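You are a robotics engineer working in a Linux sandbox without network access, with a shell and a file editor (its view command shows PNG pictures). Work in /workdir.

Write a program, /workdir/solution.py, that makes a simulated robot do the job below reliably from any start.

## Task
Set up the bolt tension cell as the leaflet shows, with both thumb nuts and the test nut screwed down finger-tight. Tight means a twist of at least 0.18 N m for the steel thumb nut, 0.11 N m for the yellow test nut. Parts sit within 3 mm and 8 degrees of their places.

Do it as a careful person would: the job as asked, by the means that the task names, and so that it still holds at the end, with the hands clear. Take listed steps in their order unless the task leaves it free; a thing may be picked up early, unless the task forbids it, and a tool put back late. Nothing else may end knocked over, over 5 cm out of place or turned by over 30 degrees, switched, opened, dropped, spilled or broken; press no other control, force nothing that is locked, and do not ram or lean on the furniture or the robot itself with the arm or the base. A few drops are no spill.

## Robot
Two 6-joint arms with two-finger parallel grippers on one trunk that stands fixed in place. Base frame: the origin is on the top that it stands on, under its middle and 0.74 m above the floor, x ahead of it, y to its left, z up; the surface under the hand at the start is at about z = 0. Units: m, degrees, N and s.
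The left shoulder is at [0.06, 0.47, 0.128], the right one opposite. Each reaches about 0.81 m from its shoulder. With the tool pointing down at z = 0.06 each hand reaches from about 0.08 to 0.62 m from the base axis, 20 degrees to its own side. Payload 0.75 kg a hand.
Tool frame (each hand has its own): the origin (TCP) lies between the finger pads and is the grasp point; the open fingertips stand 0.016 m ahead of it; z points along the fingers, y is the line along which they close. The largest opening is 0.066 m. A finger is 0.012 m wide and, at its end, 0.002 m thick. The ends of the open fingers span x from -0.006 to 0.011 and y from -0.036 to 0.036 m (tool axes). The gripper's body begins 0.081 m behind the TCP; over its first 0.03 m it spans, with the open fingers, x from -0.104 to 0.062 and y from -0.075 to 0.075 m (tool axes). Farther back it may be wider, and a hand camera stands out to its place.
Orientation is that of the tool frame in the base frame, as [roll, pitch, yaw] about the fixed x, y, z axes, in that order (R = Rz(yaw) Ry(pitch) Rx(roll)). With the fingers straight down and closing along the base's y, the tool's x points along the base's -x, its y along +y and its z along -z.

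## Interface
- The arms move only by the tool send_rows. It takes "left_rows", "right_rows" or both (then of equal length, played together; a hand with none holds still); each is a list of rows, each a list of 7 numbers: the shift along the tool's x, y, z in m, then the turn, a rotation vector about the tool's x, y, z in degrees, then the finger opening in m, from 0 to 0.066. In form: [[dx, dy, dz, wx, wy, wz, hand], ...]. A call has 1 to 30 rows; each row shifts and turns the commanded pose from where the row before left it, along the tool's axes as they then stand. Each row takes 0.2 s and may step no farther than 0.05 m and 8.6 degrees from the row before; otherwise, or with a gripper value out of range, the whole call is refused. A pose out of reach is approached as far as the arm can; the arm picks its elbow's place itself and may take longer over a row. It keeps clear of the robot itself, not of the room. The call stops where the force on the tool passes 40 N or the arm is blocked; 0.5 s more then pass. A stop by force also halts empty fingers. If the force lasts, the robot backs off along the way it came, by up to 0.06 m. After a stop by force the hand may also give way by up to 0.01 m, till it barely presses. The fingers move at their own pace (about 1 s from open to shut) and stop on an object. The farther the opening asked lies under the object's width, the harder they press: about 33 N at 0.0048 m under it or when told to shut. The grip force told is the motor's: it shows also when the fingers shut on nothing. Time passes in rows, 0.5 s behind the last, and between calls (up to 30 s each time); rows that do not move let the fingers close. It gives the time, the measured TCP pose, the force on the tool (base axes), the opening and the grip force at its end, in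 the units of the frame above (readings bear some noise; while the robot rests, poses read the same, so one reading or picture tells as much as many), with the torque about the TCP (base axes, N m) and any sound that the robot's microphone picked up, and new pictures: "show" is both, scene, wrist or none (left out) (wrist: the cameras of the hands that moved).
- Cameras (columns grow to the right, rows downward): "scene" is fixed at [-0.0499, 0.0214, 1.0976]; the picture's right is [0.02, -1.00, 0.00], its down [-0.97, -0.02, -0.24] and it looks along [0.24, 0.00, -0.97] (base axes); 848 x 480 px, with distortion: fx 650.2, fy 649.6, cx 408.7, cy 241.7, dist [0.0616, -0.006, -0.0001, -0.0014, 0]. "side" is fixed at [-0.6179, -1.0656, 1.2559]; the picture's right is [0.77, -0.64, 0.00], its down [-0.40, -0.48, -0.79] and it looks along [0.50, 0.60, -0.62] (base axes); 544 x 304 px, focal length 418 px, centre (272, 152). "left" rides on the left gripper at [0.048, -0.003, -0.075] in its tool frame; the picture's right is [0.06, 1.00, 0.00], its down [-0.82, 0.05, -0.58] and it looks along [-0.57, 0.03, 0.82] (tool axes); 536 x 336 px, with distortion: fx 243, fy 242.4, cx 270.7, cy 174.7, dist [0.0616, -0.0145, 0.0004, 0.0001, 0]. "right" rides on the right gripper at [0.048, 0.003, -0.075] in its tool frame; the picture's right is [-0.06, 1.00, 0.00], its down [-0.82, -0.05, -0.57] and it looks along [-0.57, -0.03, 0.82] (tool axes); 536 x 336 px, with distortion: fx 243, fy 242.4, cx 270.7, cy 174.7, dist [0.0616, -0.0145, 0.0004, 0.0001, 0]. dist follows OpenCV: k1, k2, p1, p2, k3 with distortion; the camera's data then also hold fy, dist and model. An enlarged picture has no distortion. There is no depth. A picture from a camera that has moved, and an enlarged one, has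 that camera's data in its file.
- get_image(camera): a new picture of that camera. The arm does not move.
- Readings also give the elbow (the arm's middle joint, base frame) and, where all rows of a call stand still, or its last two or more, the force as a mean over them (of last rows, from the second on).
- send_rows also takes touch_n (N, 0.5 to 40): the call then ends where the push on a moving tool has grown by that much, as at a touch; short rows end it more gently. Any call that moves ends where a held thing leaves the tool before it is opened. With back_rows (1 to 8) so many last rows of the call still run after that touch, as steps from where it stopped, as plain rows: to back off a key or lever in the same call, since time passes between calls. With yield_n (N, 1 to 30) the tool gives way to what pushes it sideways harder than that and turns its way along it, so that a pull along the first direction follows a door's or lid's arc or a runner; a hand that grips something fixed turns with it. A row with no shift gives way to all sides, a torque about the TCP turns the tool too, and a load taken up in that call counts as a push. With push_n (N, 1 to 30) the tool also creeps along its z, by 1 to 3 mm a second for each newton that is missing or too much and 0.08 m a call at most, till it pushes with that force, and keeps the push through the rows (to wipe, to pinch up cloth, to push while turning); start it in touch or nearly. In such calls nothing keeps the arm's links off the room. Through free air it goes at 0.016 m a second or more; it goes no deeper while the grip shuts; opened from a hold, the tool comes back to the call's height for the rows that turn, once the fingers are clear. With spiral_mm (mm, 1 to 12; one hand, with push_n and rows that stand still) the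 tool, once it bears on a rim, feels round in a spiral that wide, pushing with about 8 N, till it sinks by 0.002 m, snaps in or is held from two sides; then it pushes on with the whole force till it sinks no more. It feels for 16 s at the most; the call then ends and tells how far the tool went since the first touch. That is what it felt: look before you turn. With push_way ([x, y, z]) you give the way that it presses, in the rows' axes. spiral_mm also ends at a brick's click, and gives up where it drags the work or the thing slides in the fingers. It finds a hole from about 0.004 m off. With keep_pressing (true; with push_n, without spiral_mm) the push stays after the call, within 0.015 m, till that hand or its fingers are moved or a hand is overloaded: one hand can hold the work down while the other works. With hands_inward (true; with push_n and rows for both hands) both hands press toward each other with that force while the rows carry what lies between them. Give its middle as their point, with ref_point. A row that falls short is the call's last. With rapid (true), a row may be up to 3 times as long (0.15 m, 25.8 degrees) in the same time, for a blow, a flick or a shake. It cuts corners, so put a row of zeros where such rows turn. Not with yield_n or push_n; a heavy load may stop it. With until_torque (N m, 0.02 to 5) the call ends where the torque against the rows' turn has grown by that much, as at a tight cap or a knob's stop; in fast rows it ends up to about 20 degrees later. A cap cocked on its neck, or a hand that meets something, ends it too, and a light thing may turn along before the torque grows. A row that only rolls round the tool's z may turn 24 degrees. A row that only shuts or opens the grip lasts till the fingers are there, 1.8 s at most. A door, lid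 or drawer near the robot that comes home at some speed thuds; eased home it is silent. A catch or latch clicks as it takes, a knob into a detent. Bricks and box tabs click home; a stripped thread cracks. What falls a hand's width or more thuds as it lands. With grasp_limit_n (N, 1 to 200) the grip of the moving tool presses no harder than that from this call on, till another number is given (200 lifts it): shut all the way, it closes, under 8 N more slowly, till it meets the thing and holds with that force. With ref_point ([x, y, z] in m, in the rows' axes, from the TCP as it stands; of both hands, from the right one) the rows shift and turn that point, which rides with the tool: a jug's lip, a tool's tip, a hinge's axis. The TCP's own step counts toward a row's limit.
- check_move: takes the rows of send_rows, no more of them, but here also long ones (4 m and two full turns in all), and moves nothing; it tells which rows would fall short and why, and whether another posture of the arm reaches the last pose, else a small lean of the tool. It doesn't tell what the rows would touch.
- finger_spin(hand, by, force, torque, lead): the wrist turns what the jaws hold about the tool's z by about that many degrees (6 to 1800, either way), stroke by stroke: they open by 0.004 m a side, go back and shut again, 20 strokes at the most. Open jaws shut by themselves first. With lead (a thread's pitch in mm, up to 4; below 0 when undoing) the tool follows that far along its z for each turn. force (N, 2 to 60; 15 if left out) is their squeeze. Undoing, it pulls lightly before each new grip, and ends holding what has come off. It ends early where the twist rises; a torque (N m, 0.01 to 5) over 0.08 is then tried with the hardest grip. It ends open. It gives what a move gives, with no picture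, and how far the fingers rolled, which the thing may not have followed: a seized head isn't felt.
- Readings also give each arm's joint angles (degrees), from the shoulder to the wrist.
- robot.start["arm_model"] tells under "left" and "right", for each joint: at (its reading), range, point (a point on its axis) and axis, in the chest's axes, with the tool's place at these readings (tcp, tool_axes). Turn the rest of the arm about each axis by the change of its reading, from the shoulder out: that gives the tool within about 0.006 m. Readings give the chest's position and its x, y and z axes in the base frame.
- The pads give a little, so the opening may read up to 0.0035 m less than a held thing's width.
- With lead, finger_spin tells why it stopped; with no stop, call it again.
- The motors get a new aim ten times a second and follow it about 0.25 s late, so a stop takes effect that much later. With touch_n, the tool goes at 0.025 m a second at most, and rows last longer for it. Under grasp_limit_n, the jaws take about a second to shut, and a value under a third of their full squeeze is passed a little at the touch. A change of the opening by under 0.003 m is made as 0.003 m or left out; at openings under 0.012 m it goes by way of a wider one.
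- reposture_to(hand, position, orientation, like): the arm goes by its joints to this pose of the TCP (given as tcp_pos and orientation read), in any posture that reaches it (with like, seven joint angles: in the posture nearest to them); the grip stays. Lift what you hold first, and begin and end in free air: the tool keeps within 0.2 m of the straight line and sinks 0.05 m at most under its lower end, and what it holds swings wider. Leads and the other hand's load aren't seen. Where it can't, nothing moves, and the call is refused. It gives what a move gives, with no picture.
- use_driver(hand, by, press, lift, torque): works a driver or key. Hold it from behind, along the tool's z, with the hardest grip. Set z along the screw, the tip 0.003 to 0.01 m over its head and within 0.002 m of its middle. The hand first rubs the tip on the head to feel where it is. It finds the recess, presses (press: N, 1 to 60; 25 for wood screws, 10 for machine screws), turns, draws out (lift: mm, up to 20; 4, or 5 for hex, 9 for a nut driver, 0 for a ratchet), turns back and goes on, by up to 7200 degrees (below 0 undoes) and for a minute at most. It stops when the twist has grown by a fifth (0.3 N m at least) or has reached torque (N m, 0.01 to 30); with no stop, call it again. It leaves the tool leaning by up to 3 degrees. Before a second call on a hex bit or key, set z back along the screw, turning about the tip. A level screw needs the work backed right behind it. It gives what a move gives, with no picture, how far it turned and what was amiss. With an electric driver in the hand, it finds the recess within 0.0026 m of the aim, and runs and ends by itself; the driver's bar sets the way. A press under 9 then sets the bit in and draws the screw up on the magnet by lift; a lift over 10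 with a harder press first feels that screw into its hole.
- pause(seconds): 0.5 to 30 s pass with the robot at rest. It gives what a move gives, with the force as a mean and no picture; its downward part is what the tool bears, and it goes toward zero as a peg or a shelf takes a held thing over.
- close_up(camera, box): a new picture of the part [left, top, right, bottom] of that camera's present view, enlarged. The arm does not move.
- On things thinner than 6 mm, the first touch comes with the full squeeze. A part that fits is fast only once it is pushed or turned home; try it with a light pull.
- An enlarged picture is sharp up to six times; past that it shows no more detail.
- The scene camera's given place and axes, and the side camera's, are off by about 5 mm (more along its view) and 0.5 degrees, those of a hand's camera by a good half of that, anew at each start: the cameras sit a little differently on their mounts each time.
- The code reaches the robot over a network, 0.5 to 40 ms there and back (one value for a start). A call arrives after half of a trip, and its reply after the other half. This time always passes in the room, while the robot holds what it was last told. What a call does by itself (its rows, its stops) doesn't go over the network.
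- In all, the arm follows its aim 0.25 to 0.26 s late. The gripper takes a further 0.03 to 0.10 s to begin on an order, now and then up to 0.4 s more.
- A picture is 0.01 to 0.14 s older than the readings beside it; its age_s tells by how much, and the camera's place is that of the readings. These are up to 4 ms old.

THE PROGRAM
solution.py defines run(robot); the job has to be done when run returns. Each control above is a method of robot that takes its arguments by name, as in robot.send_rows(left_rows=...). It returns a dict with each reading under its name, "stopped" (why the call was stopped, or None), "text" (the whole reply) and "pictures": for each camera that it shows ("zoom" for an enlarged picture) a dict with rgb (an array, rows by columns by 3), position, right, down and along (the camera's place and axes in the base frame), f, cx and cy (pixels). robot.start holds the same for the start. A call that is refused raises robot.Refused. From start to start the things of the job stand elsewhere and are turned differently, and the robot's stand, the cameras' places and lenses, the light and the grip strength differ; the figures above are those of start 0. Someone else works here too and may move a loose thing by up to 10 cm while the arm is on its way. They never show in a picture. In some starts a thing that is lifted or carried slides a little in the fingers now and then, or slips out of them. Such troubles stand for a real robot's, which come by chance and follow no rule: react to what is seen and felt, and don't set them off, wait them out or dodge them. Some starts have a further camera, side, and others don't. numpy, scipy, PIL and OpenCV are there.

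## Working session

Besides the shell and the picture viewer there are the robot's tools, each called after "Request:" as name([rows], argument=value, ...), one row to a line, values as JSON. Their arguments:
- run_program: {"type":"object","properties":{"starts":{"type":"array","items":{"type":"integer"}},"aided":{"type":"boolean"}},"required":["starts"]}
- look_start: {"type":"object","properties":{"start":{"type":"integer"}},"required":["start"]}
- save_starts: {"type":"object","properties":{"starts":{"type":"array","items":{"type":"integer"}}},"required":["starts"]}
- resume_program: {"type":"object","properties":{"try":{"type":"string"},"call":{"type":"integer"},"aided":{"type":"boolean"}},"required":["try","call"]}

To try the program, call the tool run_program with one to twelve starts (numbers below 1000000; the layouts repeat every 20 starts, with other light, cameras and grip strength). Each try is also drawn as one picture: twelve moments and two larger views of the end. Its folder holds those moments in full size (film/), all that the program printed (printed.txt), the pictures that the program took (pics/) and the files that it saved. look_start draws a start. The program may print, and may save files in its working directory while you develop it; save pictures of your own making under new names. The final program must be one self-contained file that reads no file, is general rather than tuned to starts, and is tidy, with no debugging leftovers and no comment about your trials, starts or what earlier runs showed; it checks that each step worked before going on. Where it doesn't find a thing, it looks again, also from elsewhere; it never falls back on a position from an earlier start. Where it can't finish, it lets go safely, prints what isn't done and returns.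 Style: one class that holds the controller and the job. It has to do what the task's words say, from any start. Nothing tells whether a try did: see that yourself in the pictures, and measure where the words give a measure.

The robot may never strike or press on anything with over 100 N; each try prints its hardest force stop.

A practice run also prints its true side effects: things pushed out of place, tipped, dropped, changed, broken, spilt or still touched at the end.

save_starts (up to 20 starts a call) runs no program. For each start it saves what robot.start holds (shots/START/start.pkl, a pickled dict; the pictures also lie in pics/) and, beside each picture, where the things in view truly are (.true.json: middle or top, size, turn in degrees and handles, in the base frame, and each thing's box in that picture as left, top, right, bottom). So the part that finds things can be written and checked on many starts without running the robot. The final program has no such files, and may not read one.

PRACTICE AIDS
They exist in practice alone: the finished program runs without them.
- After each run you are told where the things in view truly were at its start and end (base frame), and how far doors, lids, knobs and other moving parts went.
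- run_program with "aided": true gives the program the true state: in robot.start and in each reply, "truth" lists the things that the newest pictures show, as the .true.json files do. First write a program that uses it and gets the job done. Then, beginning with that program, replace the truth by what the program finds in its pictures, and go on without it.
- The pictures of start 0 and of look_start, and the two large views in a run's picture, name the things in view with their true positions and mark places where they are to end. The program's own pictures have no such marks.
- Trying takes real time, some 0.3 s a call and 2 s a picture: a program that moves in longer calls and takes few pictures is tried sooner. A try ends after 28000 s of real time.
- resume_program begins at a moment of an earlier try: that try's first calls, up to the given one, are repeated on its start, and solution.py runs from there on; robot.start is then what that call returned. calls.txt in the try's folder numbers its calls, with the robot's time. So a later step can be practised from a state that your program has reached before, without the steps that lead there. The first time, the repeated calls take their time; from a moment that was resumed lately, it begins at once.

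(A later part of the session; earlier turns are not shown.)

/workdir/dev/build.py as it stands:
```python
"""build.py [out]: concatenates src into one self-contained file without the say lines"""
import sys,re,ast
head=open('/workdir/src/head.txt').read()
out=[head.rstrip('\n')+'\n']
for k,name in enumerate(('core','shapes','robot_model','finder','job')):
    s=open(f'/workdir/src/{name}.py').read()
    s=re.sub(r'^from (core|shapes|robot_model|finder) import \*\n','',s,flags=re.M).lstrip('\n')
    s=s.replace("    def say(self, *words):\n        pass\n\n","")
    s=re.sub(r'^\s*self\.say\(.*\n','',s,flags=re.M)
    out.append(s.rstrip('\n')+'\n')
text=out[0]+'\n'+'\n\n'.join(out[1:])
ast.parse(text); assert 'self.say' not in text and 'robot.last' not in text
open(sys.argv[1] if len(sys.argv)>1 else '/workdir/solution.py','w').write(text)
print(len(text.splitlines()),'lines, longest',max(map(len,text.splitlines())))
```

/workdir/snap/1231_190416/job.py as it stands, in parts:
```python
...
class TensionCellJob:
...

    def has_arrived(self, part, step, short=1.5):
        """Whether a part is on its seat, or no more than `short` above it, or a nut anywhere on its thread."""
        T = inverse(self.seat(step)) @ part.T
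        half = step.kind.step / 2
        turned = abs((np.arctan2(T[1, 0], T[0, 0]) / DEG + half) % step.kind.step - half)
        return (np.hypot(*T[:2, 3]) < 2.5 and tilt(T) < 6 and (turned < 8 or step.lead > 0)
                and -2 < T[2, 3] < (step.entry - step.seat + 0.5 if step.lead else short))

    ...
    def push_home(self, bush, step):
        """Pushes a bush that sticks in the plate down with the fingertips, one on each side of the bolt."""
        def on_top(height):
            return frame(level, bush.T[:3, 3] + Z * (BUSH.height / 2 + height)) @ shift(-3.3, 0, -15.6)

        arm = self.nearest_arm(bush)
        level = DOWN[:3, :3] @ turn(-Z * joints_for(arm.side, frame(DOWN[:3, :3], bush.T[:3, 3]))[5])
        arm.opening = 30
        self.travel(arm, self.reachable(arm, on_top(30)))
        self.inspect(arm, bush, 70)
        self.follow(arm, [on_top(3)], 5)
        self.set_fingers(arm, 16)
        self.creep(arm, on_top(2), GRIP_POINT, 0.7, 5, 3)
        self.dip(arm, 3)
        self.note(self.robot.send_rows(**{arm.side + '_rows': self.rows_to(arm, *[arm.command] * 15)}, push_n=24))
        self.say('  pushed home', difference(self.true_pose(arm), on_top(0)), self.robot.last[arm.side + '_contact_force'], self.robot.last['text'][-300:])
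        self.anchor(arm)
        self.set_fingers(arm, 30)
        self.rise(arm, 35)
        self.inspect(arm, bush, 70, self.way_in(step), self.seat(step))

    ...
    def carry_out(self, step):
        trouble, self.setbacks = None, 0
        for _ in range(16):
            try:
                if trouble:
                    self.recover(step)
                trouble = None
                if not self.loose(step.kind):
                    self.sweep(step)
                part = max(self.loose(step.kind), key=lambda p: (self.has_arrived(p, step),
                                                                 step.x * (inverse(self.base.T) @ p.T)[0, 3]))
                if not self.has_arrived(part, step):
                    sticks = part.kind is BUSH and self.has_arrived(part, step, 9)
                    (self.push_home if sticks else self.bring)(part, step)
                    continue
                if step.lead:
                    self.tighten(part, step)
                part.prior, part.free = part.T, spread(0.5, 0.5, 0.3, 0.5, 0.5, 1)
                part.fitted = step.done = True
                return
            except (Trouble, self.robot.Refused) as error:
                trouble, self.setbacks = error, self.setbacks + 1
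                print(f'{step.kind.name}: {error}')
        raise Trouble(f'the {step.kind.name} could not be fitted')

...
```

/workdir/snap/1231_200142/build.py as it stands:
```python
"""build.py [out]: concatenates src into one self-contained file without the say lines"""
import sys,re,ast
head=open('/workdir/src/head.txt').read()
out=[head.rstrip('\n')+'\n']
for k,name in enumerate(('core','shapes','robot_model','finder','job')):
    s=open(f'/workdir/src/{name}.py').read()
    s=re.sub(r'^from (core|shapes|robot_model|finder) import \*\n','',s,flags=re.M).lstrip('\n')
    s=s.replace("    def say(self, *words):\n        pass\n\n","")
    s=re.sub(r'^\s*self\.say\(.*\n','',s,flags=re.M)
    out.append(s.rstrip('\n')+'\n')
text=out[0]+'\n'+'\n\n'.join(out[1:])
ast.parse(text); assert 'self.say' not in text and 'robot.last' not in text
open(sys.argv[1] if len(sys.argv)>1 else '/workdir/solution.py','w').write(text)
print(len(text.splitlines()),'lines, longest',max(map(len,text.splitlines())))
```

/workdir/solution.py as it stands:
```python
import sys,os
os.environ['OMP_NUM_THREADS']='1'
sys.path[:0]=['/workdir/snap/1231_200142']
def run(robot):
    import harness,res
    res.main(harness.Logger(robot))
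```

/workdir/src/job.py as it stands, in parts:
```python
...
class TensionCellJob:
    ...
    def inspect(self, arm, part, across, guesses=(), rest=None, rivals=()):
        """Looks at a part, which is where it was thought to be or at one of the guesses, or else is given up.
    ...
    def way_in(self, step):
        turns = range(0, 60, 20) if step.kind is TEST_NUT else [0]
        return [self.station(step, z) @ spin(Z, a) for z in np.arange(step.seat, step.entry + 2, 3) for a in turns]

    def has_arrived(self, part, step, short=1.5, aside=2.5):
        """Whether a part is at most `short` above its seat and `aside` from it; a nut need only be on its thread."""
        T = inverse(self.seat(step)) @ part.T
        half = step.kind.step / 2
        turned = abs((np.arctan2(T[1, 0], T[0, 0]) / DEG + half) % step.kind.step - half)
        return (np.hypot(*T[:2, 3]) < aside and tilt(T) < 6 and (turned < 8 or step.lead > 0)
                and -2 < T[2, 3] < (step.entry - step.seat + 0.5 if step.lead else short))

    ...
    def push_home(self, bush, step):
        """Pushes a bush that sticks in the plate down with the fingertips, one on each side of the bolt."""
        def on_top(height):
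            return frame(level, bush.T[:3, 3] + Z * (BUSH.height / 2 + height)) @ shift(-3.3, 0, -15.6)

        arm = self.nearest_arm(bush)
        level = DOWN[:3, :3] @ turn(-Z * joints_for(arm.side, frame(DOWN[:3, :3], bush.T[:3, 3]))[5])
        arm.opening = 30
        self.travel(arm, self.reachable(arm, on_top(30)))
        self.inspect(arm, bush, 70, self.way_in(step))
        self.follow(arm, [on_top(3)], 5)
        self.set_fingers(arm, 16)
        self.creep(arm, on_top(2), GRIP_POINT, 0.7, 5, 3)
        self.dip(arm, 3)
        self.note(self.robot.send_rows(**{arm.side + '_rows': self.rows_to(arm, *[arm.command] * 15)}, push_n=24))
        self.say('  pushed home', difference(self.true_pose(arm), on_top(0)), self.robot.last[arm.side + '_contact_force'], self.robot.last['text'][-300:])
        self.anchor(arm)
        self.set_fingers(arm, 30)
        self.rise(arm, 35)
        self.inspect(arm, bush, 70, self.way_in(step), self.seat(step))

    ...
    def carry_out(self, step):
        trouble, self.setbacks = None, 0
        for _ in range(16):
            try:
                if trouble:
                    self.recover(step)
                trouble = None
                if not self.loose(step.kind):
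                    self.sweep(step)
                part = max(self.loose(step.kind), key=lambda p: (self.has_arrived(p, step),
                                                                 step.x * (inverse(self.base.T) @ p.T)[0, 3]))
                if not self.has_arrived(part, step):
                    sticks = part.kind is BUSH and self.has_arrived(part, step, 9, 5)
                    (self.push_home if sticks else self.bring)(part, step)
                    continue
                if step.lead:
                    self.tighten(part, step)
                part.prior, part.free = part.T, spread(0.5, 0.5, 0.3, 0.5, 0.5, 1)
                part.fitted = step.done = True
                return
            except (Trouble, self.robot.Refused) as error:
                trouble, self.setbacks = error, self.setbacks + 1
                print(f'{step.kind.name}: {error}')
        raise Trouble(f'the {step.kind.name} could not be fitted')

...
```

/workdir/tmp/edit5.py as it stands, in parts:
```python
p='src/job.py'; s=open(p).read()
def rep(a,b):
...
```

```bash
cd /workdir && cp final_033.py solution.py && tail -30 runs/033_start417/say.txt | cut -c1-220; echo ------; tail -30 runs/034_start418/say.txt | cut -c1-220; grep -n "bush" runs/032_start417/say.txt | tail -20 | cut -c1-200
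```

```text
[7]    still test nut 0.75
[8]    still bush 0.85
[8] == checkpoint bush t 958.6 cpu 3
[8] plan bush direct left 0.66 [-23.65   7.49 118.7    1.06  43.84  -4.93] [-63.79  37.81  57.93   0.72  74.29  -4.15] [311.52 -35.37  82.  ]
[12]   look left 0.88 739 [-0.21 -0.47  1.37  0.04 -0.05  0.05] [0.33 0.23 0.2  0.15 0.18 0.1 ]
[12]   inspect bush 0.86 [ 0.03 -0.   -0.04  0.04 -0.03 -0.01]
[12]   rival 0.77 12.6 14.7 1
[15]   look left 0.89 903 [ 0.02 -0.24 -0.28 -0.06  0.   -0.01] [0.26 0.15 0.15 0.14 0.17 0.12]
[15]   inspect bush 0.89 [ 0.01  0.   -0.02  0.02 -0.01  0.02]
[15]    creep [-1.03  0.26 -0.26 -0.03  0.04  0.18] 1.07
[16]    creep [-0.32  0.08 -2.33  0.04 -0.2  -0.15] 1.66
[17]    creep [ 0.32 -0.06 -0.39 -0.13 -0.46 -0.17] 0.46
[17]  grasp miss [-0.24  0.01  0.41  0.1   0.47  0.16]
[18]  width 20.5 22
[21]   held 0.89 [ 0.26  0.11 -0.07  0.16 -0.23 -0.11]
[21]   look left 0.94 94 [ 0.14 -0.03  0.11  0.03 -0.05  0.02] [0.33 0.2  0.3  0.17 0.19 0.11]
[25]   held 0.82 [-0.04 -0.    0.12  0.    0.01 -0.01]
[25]   look left 0.81 1941 [-0.42  0.6  -0.13 -0.3   0.03 -0.07] [0.13 0.2  0.15 0.08 0.06 0.05]
[28]   held 0.78 [ 0.04 -0.01 -0.07  0.04  0.04 -0.02]
[28]   look left 0.81 1904 [ 0.29 -0.06 -0.46 -0.06  0.18 -0.02] [0.12 0.17 0.12 0.07 0.06 0.05]
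[28]    creep [ 0.21 -0.21 -3.06  0.03 -0.13 -0.26] 0.82
[29]   dipped [-0.35  0.28 -0.31  0.28  0.28  0.27]
[30]   pressed [ 0.36  0.81 -2.18  0.13  0.17 -0.29] [3.7, -9.0, 0.6]
[31]   pressed [ 1.56 -1.53  5.58 -0.56 -0.26  0.06] [1.2, -2.9, 11.9]
[32]   pushed [ 1.56 -1.93  3.84 -1.07 -0.58  0.02] [0.7, -1.0, 16.9]
[33]   wiggled [ 1.16 -1.14  0.33 -0.83 -0.55 -0.37] [3.3, -4.2, 15.0]
[38]   look left 0.83 2899 [-0.07  0.24  0.02 -0.04  0.11  0.05] [0.1  0.13 0.09 0.06 0.05 0.04]
[38]   inspect bush 0.78 [ -0.05   0.07   0.14  -0.13   0.71 -44.7 ]
[38]   resting 0.79 [ 0.32 -0.55 -0.81 -0.72 -0.6  43.33]
[38]  released bush [ 1.6   1.22 82.    0.    0.01 44.63]
------
[20]   look left 0.92 111 [-0.07  0.25 -0.12  0.07  0.05  0.06] [0.54 0.17 0.31 0.18 0.17 0.11]
[24]   held 0.84 [ 0.04 -0.03 -0.03  0.03  0.05 -0.03]
[24]   look left 0.81 2055 [-1.38  0.51 -0.32 -0.25 -0.11 -0.06] [0.12 0.19 0.14 0.07 0.05 0.05]
[27]   held 0.81 [-0.05  0.02  0.04 -0.01 -0.12  0.01]
[27]   look left 0.81 2040 [ 0.1  -0.01 -0.36 -0.1  -0.07 -0.03] [0.1  0.16 0.11 0.07 0.05 0.04]
[27]    creep [-0.65 -0.83 -2.41  0.05  0.11  0.04] 1.21
[27]    creep [-0.65 -0.83 -2.41  0.05  0.11  0.04] 1.21
[28]    creep [ 0.82 -0.07  0.76 -0.18 -0.03  2.26] 0.85
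[29]    creep [ 0.99 -0.5  -0.64 -0.46  0.24  4.85] 1.17
[30]    creep [-0.61  0.38 -1.06  0.03  0.15  1.24] 0.77
[31]    creep [-0.53  0.51 -1.15  0.3  -0.25 -1.25] 0.8
[33]   held 0.79 [-0.   -0.01 -0.01 -0.   -0.    0.  ]
[33]   look left 0.82 2035 [-0.16 -0.1   0.12 -0.02  0.02  0.05] [0.1  0.15 0.11 0.06 0.05 0.04]
[33]    creep [-0.86  2.   -1.33  0.29 -0.28 -1.31] 2.21
[33]    creep [-0.86  2.   -1.33  0.29 -0.28 -1.31] 2.21
[34]    creep [ 0.48  0.1   0.88 -0.33 -0.39 -0.28] 0.57
[36]   held 0.8 [-0.01  0.    0.03  0.02  0.01 -0.01]
[36]   look left 0.82 1992 [-0.09  0.19 -0.17  0.06  0.03 -0.07] [0.09 0.14 0.1  0.06 0.04 0.04]
[36]    creep [ 0.47 -0.09  1.04 -0.42 -0.45 -0.22] 0.59
[37]   dipped [-0.37 -0.01 -1.75  0.47  0.46  0.14]
[38]   pressed [-0.36  0.31 -2.98  0.22  0.3   0.09] [4.3, -8.1, 0.2]
[39]   pressed [ 0.27 -1.66  6.11 -0.68 -0.51 -0.14] [-0.2, -2.2, 12.0]
[40]   pushed [ 0.53 -1.8   4.85 -0.98 -0.6  -0.11] [-0.2, -0.6, 15.1]
[41]   wiggled [ 0.06 -1.73  2.07 -0.87 -0.12 -0.69] [-0.3, -0.5, 13.0]
[42]   pushed [ 0.14 -1.74  1.79 -1.28 -0.66 -0.31] [-3.4, 6.6, 14.7]
[43]   wiggled [ 0.52 -2.07 -1.92 -1.1  -0.5  -0.73] [-2.0, 2.2, 14.2]
[48]   look left 0.83 2986 [-0.05 -0.02 -0.19 -0.11  0.01 -0.01] [0.09 0.12 0.08 0.06 0.05 0.04]
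[48]   inspect bush 0.72 [ -0.13   0.2    0.4   -0.21   0.57 -56.02]
[48]   resting 0.73 [ 0.06 -0.11  0.09 -0.35 -0.61 60.1 ]
[48]  released bush [ 1.59  0.22 81.98  0.03  0.03 59.28]
6:[8]    blob [286.   157.98] False ('bush', 0.25, np.float64(-0.04), 90)
8:[10]    blob [ 240.01 -371.96] False ('bush', 0.28, np.float64(0.27), 90)
10:[12]    blob [393.99 319.96] False ('bush', 0.85, np.float64(6.06), 0)
11:[12]  found bush [404.82 321.83  24.  ] 0 0.85
292:[348]    still bush 0.85
558:[640]    still bush 0.85
631:[736] == checkpoint bush t 948.1 cpu 176
632:[736] plan bush direct left 0.66 [-23.65   7.49 118.7    1.06  43.84  -4.93] [-63.79  37.81  57.93   0.72  74.29  -4.15] [311.52 -35.37  82.  ]
634:[741]   inspect bush 0.87 [ 0.02  0.   -0.03  0.03 -0.01 -0.  ]
637:[744]   inspect bush 0.88 [ 0.01 -0.   -0.02  0.02 -0.01  0.01]
656:[767]   inspect bush 0.73 [ -0.05   0.07   0.13  -0.69   2.17 -44.23]
658:[767]  released bush [ 2.21  1.36 82.   -0.14  0.04 44.28]
659:[767] plan bush direct right 0.64 [ 63.75  33.75  65.13  -9.36  84.6  -69.59] [ 64.06  33.89  64.89  -9.5   84.55 -69.98] [311.52 -35.37  82.  ]
661:[773]   inspect bush 0.83 [-0.02  0.16 -0.16  0.67  0.04  0.01]
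664:[776]   inspect bush 0.81 [-0.25  0.68 -0.5   2.81  0.74 -0.15]
692:[806]   inspect bush 0.81 [  0.01  -0.01   0.03   0.39  -0.21 -44.43]
694:[806]  released bush [ 0.19  0.06 82.    0.08 -0.07 44.45]
```

```bash
cd /workdir && python3 - <<'E'
p='src/job.py'; s=open(p).read()
def rep(b,a):
    global s
    assert s.count(a)==1,(s.count(a),a)
    s=s.replace(a,b)
rep('short=1.5):','short=1.5, aside=2.5):')
rep('"""Whether a part is on its seat, or no more than `short` above it, or a nut anywhere on its thread."""','"""Whether a part is at most `short` above its seat and `aside` from it; a nut need only be on its thread."""')
rep('np.hypot(*T[:2, 3]) < 2.5 and','np.hypot(*T[:2, 3]) < aside and')
rep('self.has_arrived(part, step, 9)','self.has_arrived(part, step, 9, 5)')
rep('        self.inspect(arm, bush, 70)\n','        self.inspect(arm, bush, 70, self.way_in(step))\n')
open(p,'w').write(s)
E
./py dev/build.py && cmp solution.py final_033.py && echo same && python3 dev/lint.py solution.py; wc -l solution.py; grep -nE "open\(|pickle|workdir|truth|imwrite" solution.py; ls runs | sed 's/.*start//' | sort -n | uniq | awk '$1>=500' | head
```

```text
1865 lines, longest 120
same
unused top {'run'}
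unused methods []
unused methods ['__init__']
attrs never read {None}
1865 solution.py
```

Request:
run_program(starts=[500,502,504,505,507,508,509,511,514,515,518,519], aided=false)

```text
start 500: the program ran to its end; ended at 1145 s after 776 calls; force stops 0; side effects: none; picture: runs/035_start500/film.png
truly, at the start (base frame, m): bolt head holder middle [0.168, 0.168, 0.019], turned 2.0 degrees; yellow test bolt middle [0.402, 0.067, 0.046], turned 132.0 degrees; load cell ring middle [0.403, 0.197, 0.023], turned -78.0 degrees; cell spacer sleeve middle [0.307, 0.167, 0.031], turned -9.0 degrees; cell spacer sleeve middle [0.276, -0.348, 0.031], turned 38.0 degrees; bearing plate middle [0.365, -0.235, 0.025], turned -90.0 degrees; brass bolt bush middle [0.402, 0.353, 0.024], turned 101.0 degrees; hardened washer middle [0.27, -0.185, 0.023], turned -90.0 degrees; steel thumb nut middle [0.244, 0.314, 0.02], turned -86.0 degrees; steel thumb nut middle [0.204, -0.161, 0.02], turned -172.0 degrees; yellow test nut middle [0.402, -0.419, 0.017], turned -136.0 degrees; tension cell base middle [0.31, -0.035, 0.05], turned -90.0 degrees; tension cell work board middle [0.31, -0.035, 0.013], turned -90.0 degrees; tension cell leaflet middle [0.545, -0.035, 0.133], turned -90.0 degrees
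truly, at the end (base frame, m): bolt head holder middle [0.311, -0.035, 0.036], turned 89.0 degrees; yellow test bolt middle [0.311, -0.035, 0.074], turned 83.0 degrees; load cell ring middle [0.311, -0.034, 0.059], turned -112.0 degrees; cell spacer sleeve middle [0.311, 0.021, 0.053], turned -24.0 degrees; bearing plate middle [0.311, -0.035, 0.076], turned -90.0 degrees; brass bolt bush middle [0.311, -0.035, 0.082], turned 79.0 degrees; hardened washer middle [0.311, -0.034, 0.096], turned -88.0 degrees; steel thumb nut middle [0.311, 0.02, 0.089], turned -77.0 degrees; steel thumb nut middle [0.311, -0.09, 0.089], turned -164.0 degrees; yellow test nut middle [0.311, -0.034, 0.103], turned 52.0 degrees; orange cloth middle [0.279, -0.532, 0.022], its own corners [[0.346, -0.505, 0.017], [0.326, -0.617, 0.022], [0.333, -0.561, 0.052], [0.242, -0.446, 0.001]], 22% lying open
The cell is built and its three nuts are tight.

start 502: the program ran to its end; ended at 1103 s after 718 calls; force stops 0; side effects: none; picture: runs/035_start502/film.png
truly, at the start (base frame, m): bolt head holder middle [0.273, 0.329, 0.024], turned 153.0 degrees; yellow test bolt middle [0.416, 0.117, 0.046], turned 95.0 degrees; load cell ring middle [0.419, 0.369, 0.023], turned -147.0 degrees; cell spacer sleeve middle [0.316, 0.209, 0.031], turned -13.0 degrees; cell spacer sleeve middle [0.233, -0.241, 0.031], turned -20.0 degrees; bearing plate middle [0.365, -0.135, 0.025], turned -90.0 degrees; brass bolt bush middle [0.328, 0.379, 0.024], turned -153.0 degrees; hardened washer middle [0.27, -0.085, 0.023], turned -90.0 degrees; steel thumb nut middle [0.207, 0.364, 0.02], turned 54.0 degrees; steel thumb nut middle [0.203, -0.124, 0.02], turned -14.0 degrees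; yellow test nut middle [0.417, -0.211, 0.017], turned 88.0 degrees; tension cell base middle [0.31, 0.065, 0.05], turned -90.0 degrees; tension cell work board middle [0.31, 0.065, 0.013], turned -90.0 degrees; tension cell leaflet middle [0.545, 0.065, 0.133], turned -90.0 degrees
truly, at the end (base frame, m): bolt head holder middle [0.31, 0.065, 0.036], turned 89.0 degrees; yellow test bolt middle [0.31, 0.065, 0.074], turned 83.0 degrees; load cell ring middle [0.311, 0.065, 0.059], turned 165.0 degrees; cell spacer sleeve middle [0.31, 0.12, 0.053], turned -27.0 degrees; cell spacer sleeve middle [0.31, 0.01, 0.053], turned -5.0 degrees; bearing plate middle [0.31, 0.065, 0.076], turned -90.0 degrees; brass bolt bush middle [0.31, 0.065, 0.082], turned 163.0 degrees; hardened washer middle [0.31, 0.064, 0.096], turned -88.0 degrees; steel thumb nut middle [0.31, 0.12, 0.089], turned 51.0 degrees; steel thumb nut middle [0.31, 0.01, 0.089], turned 6.0 degrees; yellow test nut middle [0.31, 0.065, 0.103], turned -67.0 degrees; orange cloth middle [0.279, -0.432, 0.022], its own corners [[0.346, -0.405, 0.017], [0.326, -0.517, 0.022], [0.333, -0.461, 0.052], [0.242, -0.346, 0.001]], 22% lying open
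The cell is built and its three nuts are tight.

start 504: the program ran to its end; ended at 1117 s after 724 calls; force stops 0; side effects: none; picture: runs/035_start504/film.png
truly, at the start (base frame, m): bolt head holder middle [0.183, 0.247, 0.024], turned 65.0 degrees; yellow test bolt middle [0.403, -0.108, 0.046], turned -41.0 degrees; load cell ring middle [0.457, 0.219, 0.018], turned -178.0 degrees; cell spacer sleeve middle [0.209, 0.045, 0.031], turned 19.0 degrees; cell spacer sleeve middle [0.194, -0.194, 0.031], turned -157.0 degrees; bearing plate middle [0.365, -0.235, 0.025], turned -90.0 degrees; brass bolt bush middle [0.318, 0.34, 0.024], turned -30.0 degrees; hardened washer middle [0.27, -0.185, 0.023], turned -90.0 degrees; steel thumb nut middle [0.217, 0.301, 0.02], turned 86.0 degrees; steel thumb nut middle [0.187, -0.29, 0.02], turned -115.0 degrees; yellow test nut middle [0.402, -0.367, 0.017], turned -124.0 degrees; tension cell base middle [0.31, -0.035, 0.05], turned -90.0 degrees; tension cell work board middle [0.31, -0.035, 0.013], turned -90.0 degrees; tension cell leaflet middle [0.545, -0.035, 0.133], turned -90.0 degrees
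truly, at the end (base frame, m): bolt head holder middle [0.311, -0.034, 0.036], turned 88.0 degrees; yellow test bolt middle [0.311, -0.034, 0.075], turned -37.0 degrees; load cell ring middle [0.311, -0.034, 0.059], turned 118.0 degrees; cell spacer sleeve middle [0.311, 0.02, 0.053], turned 33.0 degrees; cell spacer sleeve middle [0.31, -0.089, 0.053], turned -157.0 degrees; bearing plate middle [0.31, -0.035, 0.076], turned -90.0 degrees; brass bolt bush middle [0.31, -0.035, 0.082], turned -65.0 degrees; hardened washer middle [0.31, -0.034, 0.096], turned -94.0 degrees; steel thumb nut middle [0.311, 0.021, 0.089], turned 94.0 degrees; steel thumb nut middle [0.31, -0.089, 0.089], turned -102.0 degrees; yellow test nut middle [0.311, -0.034, 0.104], turned 52.0 degrees; orange cloth middle [0.279, -0.532, 0.022], its own corners [[0.346, -0.505, 0.017], [0.326, -0.617, 0.022], [0.333, -0.561, 0.052], [0.242, -0.446, 0.001]], 22% lying open
The cell is built and its three nuts are tight.

start 505: the program ran to its end; ended at 1164 s after 798 calls; force stops 0; side effects: none; picture: runs/035_start505/film.png
truly, at the start (base frame, m): bolt head holder middle [0.222, 0.157, 0.024], turned -51.0 degrees; yellow test bolt middle [0.393, -0.065, 0.046], turned -38.0 degrees; load cell ring middle [0.36, 0.195, 0.023], turned -90.0 degrees; cell spacer sleeve middle [0.231, 0.014, 0.031], turned -15.0 degrees; cell spacer sleeve middle [0.294, -0.374, 0.031], turned -80.0 degrees; bearing plate middle [0.365, -0.235, 0.025], turned -90.0 degrees; brass bolt bush middle [0.386, 0.325, 0.024], turned -122.0 degrees; hardened washer middle [0.27, -0.185, 0.023], turned -90.0 degrees; steel thumb nut middle [0.261, 0.318, 0.02], turned -180.0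 degrees; steel thumb nut middle [0.307, -0.416, 0.02], turned -85.0 degrees; yellow test nut middle [0.427, -0.305, 0.017], turned 68.0 degrees; tension cell base middle [0.31, -0.035, 0.05], turned -90.0 degrees; tension cell work board middle [0.31, -0.035, 0.013], turned -90.0 degrees; tension cell leaflet middle [0.545, -0.035, 0.133], turned -90.0 degrees
truly, at the end (base frame, m): bolt head holder middle [0.311, -0.035, 0.036], turned -91.0 degrees; yellow test bolt middle [0.311, -0.035, 0.075], turned -37.0 degrees; load cell ring middle [0.311, -0.035, 0.059], turned -111.0 degrees; cell spacer sleeve middle [0.311, 0.02, 0.053], turned 0.0 degrees; cell spacer sleeve middle [0.31, -0.09, 0.053], turned -37.0 degrees; bearing plate middle [0.31, -0.035, 0.076], turned -90.0 degrees; brass bolt bush middle [0.311, -0.035, 0.082], turned -154.0 degrees; hardened washer middle [0.311, -0.035, 0.096], turned -92.0 degrees; steel thumb nut middle [0.311, 0.02, 0.089], turned 180.0 degrees; steel thumb nut middle [0.311, -0.09, 0.089], turned -22.0 degrees; yellow test nut middle [0.311, -0.034, 0.104], turned -67.0 degrees; orange cloth middle [0.279, -0.532, 0.022], its own corners [[0.346, -0.505, 0.017], [0.326, -0.617, 0.022], [0.333, -0.561, 0.052], [0.242, -0.446, 0.001]], 22% lying open
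The cell is built and its three nuts are tight.

start 507: the program ran to its end; ended at 1080 s after 719 calls; force stops 0; side effects: none; picture: runs/035_start507/film.png
truly, at the start (base frame, m): bolt head holder middle [0.223, 0.071, 0.024], turned -50.0 degrees; yellow test bolt middle [0.363, 0.163, 0.046], turned 63.0 degrees; load cell ring middle [0.307, 0.362, 0.023], turned 83.0 degrees; cell spacer sleeve middle [0.2, 0.249, 0.031], turned -31.0 degrees; cell spacer sleeve middle [0.228, -0.402, 0.031], turned -98.0 degrees; bearing plate middle [0.365, -0.235, 0.025], turned -90.0 degrees; brass bolt bush middle [0.432, 0.213, 0.024], turned -99.0 degrees; hardened washer middle [0.27, -0.185, 0.023], turned -90.0 degrees; steel thumb nut middle [0.2, 0.303, 0.02], turned -115.0 degrees; steel thumb nut middle [0.29, -0.245, 0.02], turned -123.0 degrees; yellow test nut middle [0.439, -0.318, 0.017], turned 164.0 degrees; tension cell base middle [0.31, -0.035, 0.05], turned -90.0 degrees; tension cell work board middle [0.31, -0.035, 0.013], turned -90.0 degrees; tension cell leaflet middle [0.545, -0.035, 0.133], turned -90.0 degrees; straightness fixture work board middle [0.268, 0.103, -0.184], turned -90.0 degrees
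truly, at the end (base frame, m): bolt head holder middle [0.311, -0.035, 0.036], turned -91.0 degrees; yellow test bolt middle [0.311, -0.035, 0.074], turned 24.0 degrees; load cell ring middle [0.311, -0.036, 0.059], turned 35.0 degrees; cell spacer sleeve middle [0.311, 0.019, 0.053], turned -40.0 degrees; cell spacer sleeve middle [0.311, -0.091, 0.053], turned -53.0 degrees; bearing plate middle [0.311, -0.036, 0.076], turned -90.0 degrees; brass bolt bush middle [0.311, -0.036, 0.082], turned -128.0 degrees; hardened washer middle [0.311, -0.035, 0.096], turned -91.0 degrees; steel thumb nut middle [0.311, 0.02, 0.089], turned -110.0 degrees; steel thumb nut middle [0.311, -0.09, 0.089], turned -88.0 degrees; yellow test nut middle [0.311, -0.035, 0.103], turned -6.0 degrees; orange cloth middle [0.279, -0.532, 0.022], its own corners [[0.346, -0.505, 0.017], [0.326, -0.617, 0.022], [0.333, -0.561, 0.052], [0.242, -0.446, 0.001]], 22% lying open
sleeve: the left arm stopped: stopped in row 4 (left hand): the held thing left the tool; the commanded pose is now the measured one
The cell is built and its three nuts are tight.

start 508: the program ran to its end; ended at 1157 s after 779 calls; force stops 0; side effects: none; picture: runs/035_start508/film.png
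truly, at the start (base frame, m): bolt head holder middle [0.251, 0.094, 0.024], turned -95.0 degrees; yellow test bolt middle [0.42, 0.034, 0.046], turned -101.0 degrees; load cell ring middle [0.348, 0.364, 0.023], turned -107.0 degrees; cell spacer sleeve middle [0.157, 0.095, 0.009], turned -90.0 degrees; cell spacer sleeve middle [0.219, -0.323, 0.031], turned -50.0 degrees; bearing plate middle [0.365, -0.235, 0.025], turned -90.0 degrees; brass bolt bush middle [0.4, 0.208, 0.024], turned 108.0 degrees; hardened washer middle [0.27, -0.185, 0.023], turned -90.0 degrees; steel thumb nut middle [0.254, 0.288, 0.02], turned -167.0 degrees; steel thumb nut middle [0.212, -0.223, 0.02], turned 23.0 degrees; yellow test nut middle [0.36, -0.419, 0.017], turned 143.0 degrees; tension cell base middle [0.31, -0.035, 0.05], turned -90.0 degrees; tension cell work board middle [0.31, -0.035, 0.013], turned -90.0 degrees; tension cell leaflet middle [0.548, -0.056, 0.133], turned -91.0 degrees
truly, at the end (base frame, m): bolt head holder middle [0.311, -0.034, 0.036], turned -91.0 degrees; yellow test bolt middle [0.311, -0.034, 0.075], turned -97.0 degrees; load cell ring middle [0.311, -0.034, 0.059], turned -150.0 degrees; cell spacer sleeve middle [0.311, 0.02, 0.053], turned 113.0 degrees; cell spacer sleeve middle [0.311, -0.089, 0.053], turned -33.0 degrees; bearing plate middle [0.31, -0.035, 0.076], turned -90.0 degrees; brass bolt bush middle [0.31, -0.035, 0.082], turned 23.0 degrees; hardened washer middle [0.31, -0.035, 0.096], turned -92.0 degrees; steel thumb nut middle [0.311, 0.02, 0.089], turned -160.0 degrees; steel thumb nut middle [0.311, -0.09, 0.089], turned 41.0 degrees; yellow test nut middle [0.311, -0.034, 0.104], turned -5.0 degrees; orange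 cloth middle [0.279, -0.532, 0.022], its own corners [[0.346, -0.505, 0.017], [0.326, -0.617, 0.022], [0.333, -0.561, 0.052], [0.242, -0.446, 0.001]], 22% lying open
bush: the left arm stopped: stopped in row 7 (left hand): the held thing left the tool; the commanded pose is now the measured one
The cell is built and its three nuts are tight.

start 509: the program ran to its end; ended at 1189 s after 780 calls; force stops 0; side effects: none; picture: runs/035_start509/film.png
truly, at the start (base frame, m): bolt head holder middle [0.207, 0.076, 0.024], turned 91.0 degrees; yellow test bolt middle [0.386, 0.156, 0.046], turned 100.0 degrees; load cell ring middle [0.403, 0.293, 0.023], turned 8.0 degrees; cell spacer sleeve middle [0.219, 0.13, 0.031], turned 22.0 degrees; cell spacer sleeve middle [0.326, -0.245, 0.031], turned -164.0 degrees; bearing plate middle [0.365, -0.135, 0.025], turned -90.0 degrees; brass bolt bush middle [0.42, 0.392, 0.024], turned 61.0 degrees; hardened washer middle [0.27, -0.085, 0.023], turned -90.0 degrees; steel thumb nut middle [0.298, 0.437, 0.02], turned -156.0 degrees; steel thumb nut middle [0.167, -0.1, 0.013], turned -90.0 degrees; yellow test nut middle [0.392, -0.349, 0.005], turned 158.0 degrees; tension cell base middle [0.31, 0.065, 0.05], turned -90.0 degrees; tension cell work board middle [0.31, 0.065, 0.013], turned -90.0 degrees; tension cell leaflet middle [0.545, 0.065, 0.133], turned -90.0 degrees
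truly, at the end (base frame, m): bolt head holder middle [0.311, 0.065, 0.036], turned 89.0 degrees; yellow test bolt middle [0.311, 0.065, 0.074], turned 84.0 degrees; load cell ring middle [0.311, 0.065, 0.059], turned -15.0 degrees; cell spacer sleeve middle [0.31, 0.12, 0.053], turned 28.0 degrees; cell spacer sleeve middle [0.311, 0.009, 0.053], turned -142.0 degrees; bearing plate middle [0.311, 0.064, 0.076], turned -90.0 degrees; brass bolt bush middle [0.311, 0.064, 0.082], turned 8.0 degrees; hardened washer middle [0.311, 0.064, 0.096], turned -84.0 degrees; steel thumb nut middle [0.311, 0.119, 0.089], turned -176.0 degrees; steel thumb nut middle [0.311, 0.009, 0.089], turned 100.0 degrees; yellow test nut middle [0.311, 0.065, 0.103], turned -6.0 degrees; orange cloth middle [0.279, -0.432, 0.022], its own corners [[0.346, -0.405, 0.017], [0.326, -0.517, 0.022], [0.333, -0.461, 0.052], [0.242, -0.346, 0.001]], 22% lying open
The cell is built and its three nuts are tight.

start 511: the program ran to its end; ended at 1057 s after 668 calls; force stops 0; side effects: none; picture: runs/035_start511/film.png
truly, at the start (base frame, m): bolt head holder middle [0.342, 0.248, 0.024], turned 167.0 degrees; yellow test bolt middle [0.416, -0.014, 0.046], turned -80.0 degrees; load cell ring middle [0.434, 0.296, 0.023], turned 79.0 degrees; cell spacer sleeve middle [0.229, 0.156, 0.031], turned 148.0 degrees; cell spacer sleeve middle [0.205, -0.197, 0.031], turned -14.0 degrees; bearing plate middle [0.365, -0.235, 0.025], turned -90.0 degrees; brass bolt bush middle [0.371, 0.358, 0.024], turned 151.0 degrees; hardened washer middle [0.27, -0.185, 0.023], turned -90.0 degrees; steel thumb nut middle [0.213, 0.275, 0.02], turned 76.0 degrees;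 steel thumb nut middle [0.249, -0.247, 0.02], turned -51.0 degrees; yellow test nut middle [0.423, -0.402, 0.017], turned -169.0 degrees; tension cell base middle [0.31, -0.035, 0.05], turned -90.0 degrees; tension cell work board middle [0.31, -0.035, 0.013], turned -90.0 degrees; tension cell leaflet middle [0.545, -0.035, 0.133], turned -90.0 degrees
truly, at the end (base frame, m): bolt head holder middle [0.31, -0.035, 0.036], turned 89.0 degrees; yellow test bolt middle [0.31, -0.035, 0.075], turned -96.0 degrees; load cell ring middle [0.311, -0.035, 0.059], turned 41.0 degrees; cell spacer sleeve middle [0.31, 0.021, 0.053], turned 148.0 degrees; cell spacer sleeve middle [0.31, -0.09, 0.053], turned -14.0 degrees; bearing plate middle [0.31, -0.035, 0.076], turned -90.0 degrees; brass bolt bush middle [0.31, -0.035, 0.082], turned 114.0 degrees; hardened washer middle [0.31, -0.035, 0.096], turned -94.0 degrees; steel thumb nut middle [0.31, 0.02, 0.089], turned 90.0 degrees; steel thumb nut middle [0.31, -0.09, 0.089], turned 9.0 degrees; yellow test nut middle [0.31, -0.034, 0.103], turned -7.0 degrees; orange cloth middle [0.279, -0.532, 0.022], its own corners [[0.346, -0.505, 0.017], [0.326, -0.617, 0.022], [0.333, -0.561, 0.052], [0.242, -0.446, 0.001]], 22% lying open
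The cell is built and its three nuts are tight.

start 514: the program ran to its end; ended at 1168 s after 822 calls; force stops 0; side effects: none; picture: runs/035_start514/film.png
truly, at the start (base frame, m): bolt head holder middle [0.295, 0.242, 0.024], turned 61.0 degrees; yellow test bolt middle [0.347, 0.254, 0.046], turned 75.0 degrees; load cell ring middle [0.427, 0.331, 0.023], turned 47.0 degrees; cell spacer sleeve middle [0.222, 0.213, 0.031], turned -113.0 degrees; cell spacer sleeve middle [0.221, -0.269, 0.031], turned -161.0 degrees; bearing plate middle [0.365, -0.135, 0.025], turned -90.0 degrees; brass bolt bush middle [0.377, 0.441, 0.024], turned -136.0 degrees; hardened washer middle [0.27, -0.085, 0.023], turned -90.0 degrees; steel thumb nut middle [0.274, 0.411, 0.02], turned 149.0 degrees; steel thumb nut middle [0.187, -0.177, 0.02], turned 114.0 degrees; yellow test nut middle [0.413, -0.275, 0.017], turned 5.0 degrees; orange cloth middle [0.279, -0.432, 0.022], its own corners [[0.346, -0.405, 0.017], [0.326, -0.517, 0.022], [0.333, -0.461, 0.052], [0.242, -0.346, 0.001]], 22% lying open; tension cell base middle [0.31, 0.065, 0.05], turned -90.0 degrees; tension cell work board middle [0.31, 0.065, 0.013], turned -90.0 degrees; tension cell leaflet middle [0.545, 0.065, 0.133], turned -90.0 degrees
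truly, at the end (base frame, m): bolt head holder middle [0.311, 0.065, 0.036], turned 89.0 degrees; yellow test bolt middle [0.311, 0.064, 0.075], turned 24.0 degrees; load cell ring middle [0.311, 0.064, 0.06], turned 2.0 degrees; cell spacer sleeve middle [0.311, 0.119, 0.053], turned -115.0 degrees; cell spacer sleeve middle [0.31, 0.009, 0.053], turned -146.0 degrees; bearing plate middle [0.311, 0.064, 0.076], turned -90.0 degrees; brass bolt bush middle [0.311, 0.064, 0.083], turned 165.0 degrees; hardened washer middle [0.311, 0.064, 0.097], turned -89.0 degrees; steel thumb nut middle [0.311, 0.12, 0.089], turned 128.0 degrees; steel thumb nut middle [0.311, 0.01, 0.089], turned 103.0 degrees; yellow test nut middle [0.312, 0.064, 0.104], turned 176.0 degrees; orange cloth middle [0.279, -0.432, 0.022], its own corners [[0.346, -0.405, 0.017], [0.326, -0.517, 0.022], [0.333, -0.461, 0.052], [0.242, -0.346, 0.001]], 22% lying open
thumb nut: the thumb nut is not where it was expected
The cell is built and its three nuts are tight.

start 515: the program ran to its end; ended at 1098 s after 679 calls; force stops 0; side effects: none; picture: runs/035_start515/film.png
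truly, at the start (base frame, m): bolt head holder middle [0.155, 0.196, 0.014], turned 85.0 degrees; yellow test bolt middle [0.402, -0.041, 0.046], turned -169.0 degrees; load cell ring middle [0.378, 0.23, 0.023], turned 115.0 degrees; cell spacer sleeve middle [0.262, 0.085, 0.031], turned -151.0 degrees; cell spacer sleeve middle [0.197, -0.253, 0.031], turned 7.0 degrees; bearing plate middle [0.365, -0.235, 0.025], turned -90.0 degrees; brass bolt bush middle [0.439, 0.255, 0.024], turned 126.0 degrees; hardened washer middle [0.27, -0.185, 0.023], turned -90.0 degrees; steel thumb nut middle [0.288, 0.32, 0.02], turned -113.0 degrees; steel thumb nut middle [0.308, -0.39, 0.02], turned 107.0 degrees; yellow test nut middle [0.416, -0.276, 0.017], turned 112.0 degrees; tension cell base middle [0.31, -0.035, 0.05], turned -90.0 degrees; tension cell work board middle [0.31, -0.035, 0.013], turned -90.0 degrees; tension cell leaflet middle [0.545, -0.035, 0.133], turned -90.0 degrees
truly, at the end (base frame, m): bolt head holder middle [0.311, -0.035, 0.036], turned -91.0 degrees; yellow test bolt middle [0.311, -0.035, 0.074], turned -157.0 degrees; load cell ring middle [0.311, -0.034, 0.059], turned 87.0 degrees; cell spacer sleeve middle [0.311, 0.021, 0.053], turned -150.0 degrees; cell spacer sleeve middle [0.311, -0.089, 0.053], turned 8.0 degrees; bearing plate middle [0.311, -0.035, 0.076], turned -90.0 degrees; brass bolt bush middle [0.311, -0.035, 0.082], turned 104.0 degrees; hardened washer middle [0.311, -0.034, 0.096], turned -79.0 degrees; steel thumb nut middle [0.311, 0.02, 0.089], turned -125.0 degrees; steel thumb nut middle [0.311, -0.09, 0.089], turned 160.0 degrees; yellow test nut middle [0.311, -0.035, 0.103], turned -127.0 degrees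; orange cloth middle [0.279, -0.532, 0.022], its own corners [[0.346, -0.505, 0.017], [0.326, -0.617, 0.022], [0.333, -0.561, 0.052], [0.242, -0.446, 0.001]], 22% lying open
The cell is built and its three nuts are tight.

start 518: the program ran to its end; ended at 267 s after 210 calls; force stops 0; side effects: cell bolt is still touched; picture: runs/035_start518/film.png
truly, at the start (base frame, m): bolt head holder middle [0.213, -0.015, 0.024], turned 162.0 degrees; yellow test bolt middle [0.399, 0.001, 0.046], turned -42.0 degrees; load cell ring middle [0.452, 0.217, 0.019], turned -4.0 degrees; cell spacer sleeve middle [0.312, 0.164, 0.031], turned -19.0 degrees; cell spacer sleeve middle [0.218, -0.215, 0.031], turned -35.0 degrees; bearing plate middle [0.365, -0.235, 0.025], turned -90.0 degrees; brass bolt bush middle [0.333, 0.353, 0.024], turned -179.0 degrees; hardened washer middle [0.27, -0.185, 0.023], turned -90.0 degrees; steel thumb nut middle [0.28, 0.294, 0.02], turned -153.0 degrees; steel thumb nut middle [0.189, -0.295, 0.02], turned -151.0 degrees; yellow test nut middle [0.454, -0.298, 0.009], turned 89.0 degrees; tension cell base middle [0.31, -0.035, 0.05], turned -90.0 degrees; tension cell work board middle [0.31, -0.035, 0.013], turned -90.0 degrees; tension cell leaflet middle [0.545, -0.035, 0.133], turned -90.0 degrees
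truly, at the end (base frame, m): bolt head holder middle [0.31, -0.035, 0.036], turned 90.0 degrees; yellow test bolt middle [0.249, 0.324, 0.047], turned -7.0 degrees; load cell ring middle [0.452, 0.217, 0.019], turned -4.0 degrees; cell spacer sleeve middle [0.31, 0.162, 0.031], turned -19.0 degrees; cell spacer sleeve middle [0.218, -0.215, 0.031], turned -35.0 degrees; bearing plate middle [0.365, -0.235, 0.025], turned -90.0 degrees; brass bolt bush middle [0.333, 0.353, 0.024], turned -179.0 degrees; hardened washer middle [0.27, -0.185, 0.023], turned -90.0 degrees; steel thumb nut middle [0.28, 0.294, 0.02], turned -153.0 degrees; steel thumb nut middle [0.189, -0.295, 0.02], turned -151.0 degrees; yellow test nut middle [0.454, -0.298, 0.009], turned 89.0 degrees; orange cloth middle [0.279, -0.532, 0.022], its own corners [[0.346, -0.505, 0.017], [0.326, -0.617, 0.022], [0.333, -0.561, 0.052], [0.242, -0.446, 0.001]], 22% lying open; tension cell base middle [0.31, -0.035, 0.05], turned -90.0 degrees; tension cell work board middle [0.31, -0.035, 0.013], turned -90.0 degrees
bolt: the bolt is not seen in the fingers
bolt: the bolt is not seen in the fingers
bolt: the bolt is not seen in the fingers
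bolt: the bolt is not seen in the fingers
bolt: the bolt is not seen in the fingers
bolt: the bolt is not seen in the fingers
bolt: the bolt is not seen in the fingers
bolt: the bolt is not seen in the fingers
bolt: the bolt is not seen in the fingers
bolt: the bolt is not seen in the fingers
bolt: the bolt is not seen in the fingers
bolt: the bolt is not seen in the fingers
bolt: the bolt is not seen in the fingers
bolt: the bolt is not seen in the fingers
bolt: the bolt is not seen in the fingers
bolt: the bolt is not seen in the fingers
Giving up: the bolt could not be fitted
the bolt is not seen in the fingers
Not done: bolt, ring, sleeve, sleeve, plate, thumb nut, thumb nut, bush, washer, test nut

start 519: the program ran to its end; ended at 1138 s after 751 calls; force stops 0; side effects: none; picture: runs/035_start519/film.png
truly, at the start (base frame, m): bolt head holder middle [0.188, -0.012, 0.024], turned 28.0 degrees; yellow test bolt middle [0.387, -0.005, 0.046], turned 53.0 degrees; load cell ring middle [0.418, 0.175, 0.023], turned -74.0 degrees; cell spacer sleeve middle [0.187, -0.071, 0.031], turned -139.0 degrees; cell spacer sleeve middle [0.266, -0.19, 0.031], turned 145.0 degrees; bearing plate middle [0.365, -0.285, 0.025], turned -90.0 degrees; brass bolt bush middle [0.472, 0.245, 0.011], turned 91.0 degrees; hardened washer middle [0.27, -0.235, 0.023], turned -90.0 degrees; steel thumb nut middle [0.268, 0.24, 0.02], turned -166.0 degrees; steel thumb nut middle [0.203, -0.235, 0.02], turned 52.0 degrees; yellow test nut middle [0.45, -0.388, 0.009], turned -92.0 degrees; tension cell base middle [0.31, -0.085, 0.05], turned -90.0 degrees; tension cell work board middle [0.31, -0.085, 0.013], turned -90.0 degrees; tension cell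 leaflet middle [0.547, -0.091, 0.133], turned -90.0 degrees
truly, at the end (base frame, m): bolt head holder middle [0.31, -0.084, 0.036], turned 89.0 degrees; yellow test bolt middle [0.31, -0.084, 0.075], turned 23.0 degrees; load cell ring middle [0.311, -0.085, 0.06], turned -125.0 degrees; cell spacer sleeve middle [0.311, -0.029, 0.053], turned -156.0 degrees; cell spacer sleeve middle [0.31, -0.139, 0.053], turned 138.0 degrees; bearing plate middle [0.31, -0.085, 0.076], turned -90.0 degrees; brass bolt bush middle [0.31, -0.084, 0.083], turned 162.0 degrees; hardened washer middle [0.311, -0.084, 0.097], turned -79.0 degrees; steel thumb nut middle [0.311, -0.029, 0.089], turned 164.0 degrees; steel thumb nut middle [0.31, -0.139, 0.089], turned 65.0 degrees; yellow test nut middle [0.31, -0.084, 0.104], turned 49.0 degrees; orange cloth middle [0.279, -0.582, 0.022], its own corners [[0.346, -0.555, 0.017], [0.326, -0.667, 0.022], [0.333, -0.611, 0.052], [0.242, -0.496, 0.001]], 22% lying open
The cell is built and its three nuts are tight.
```

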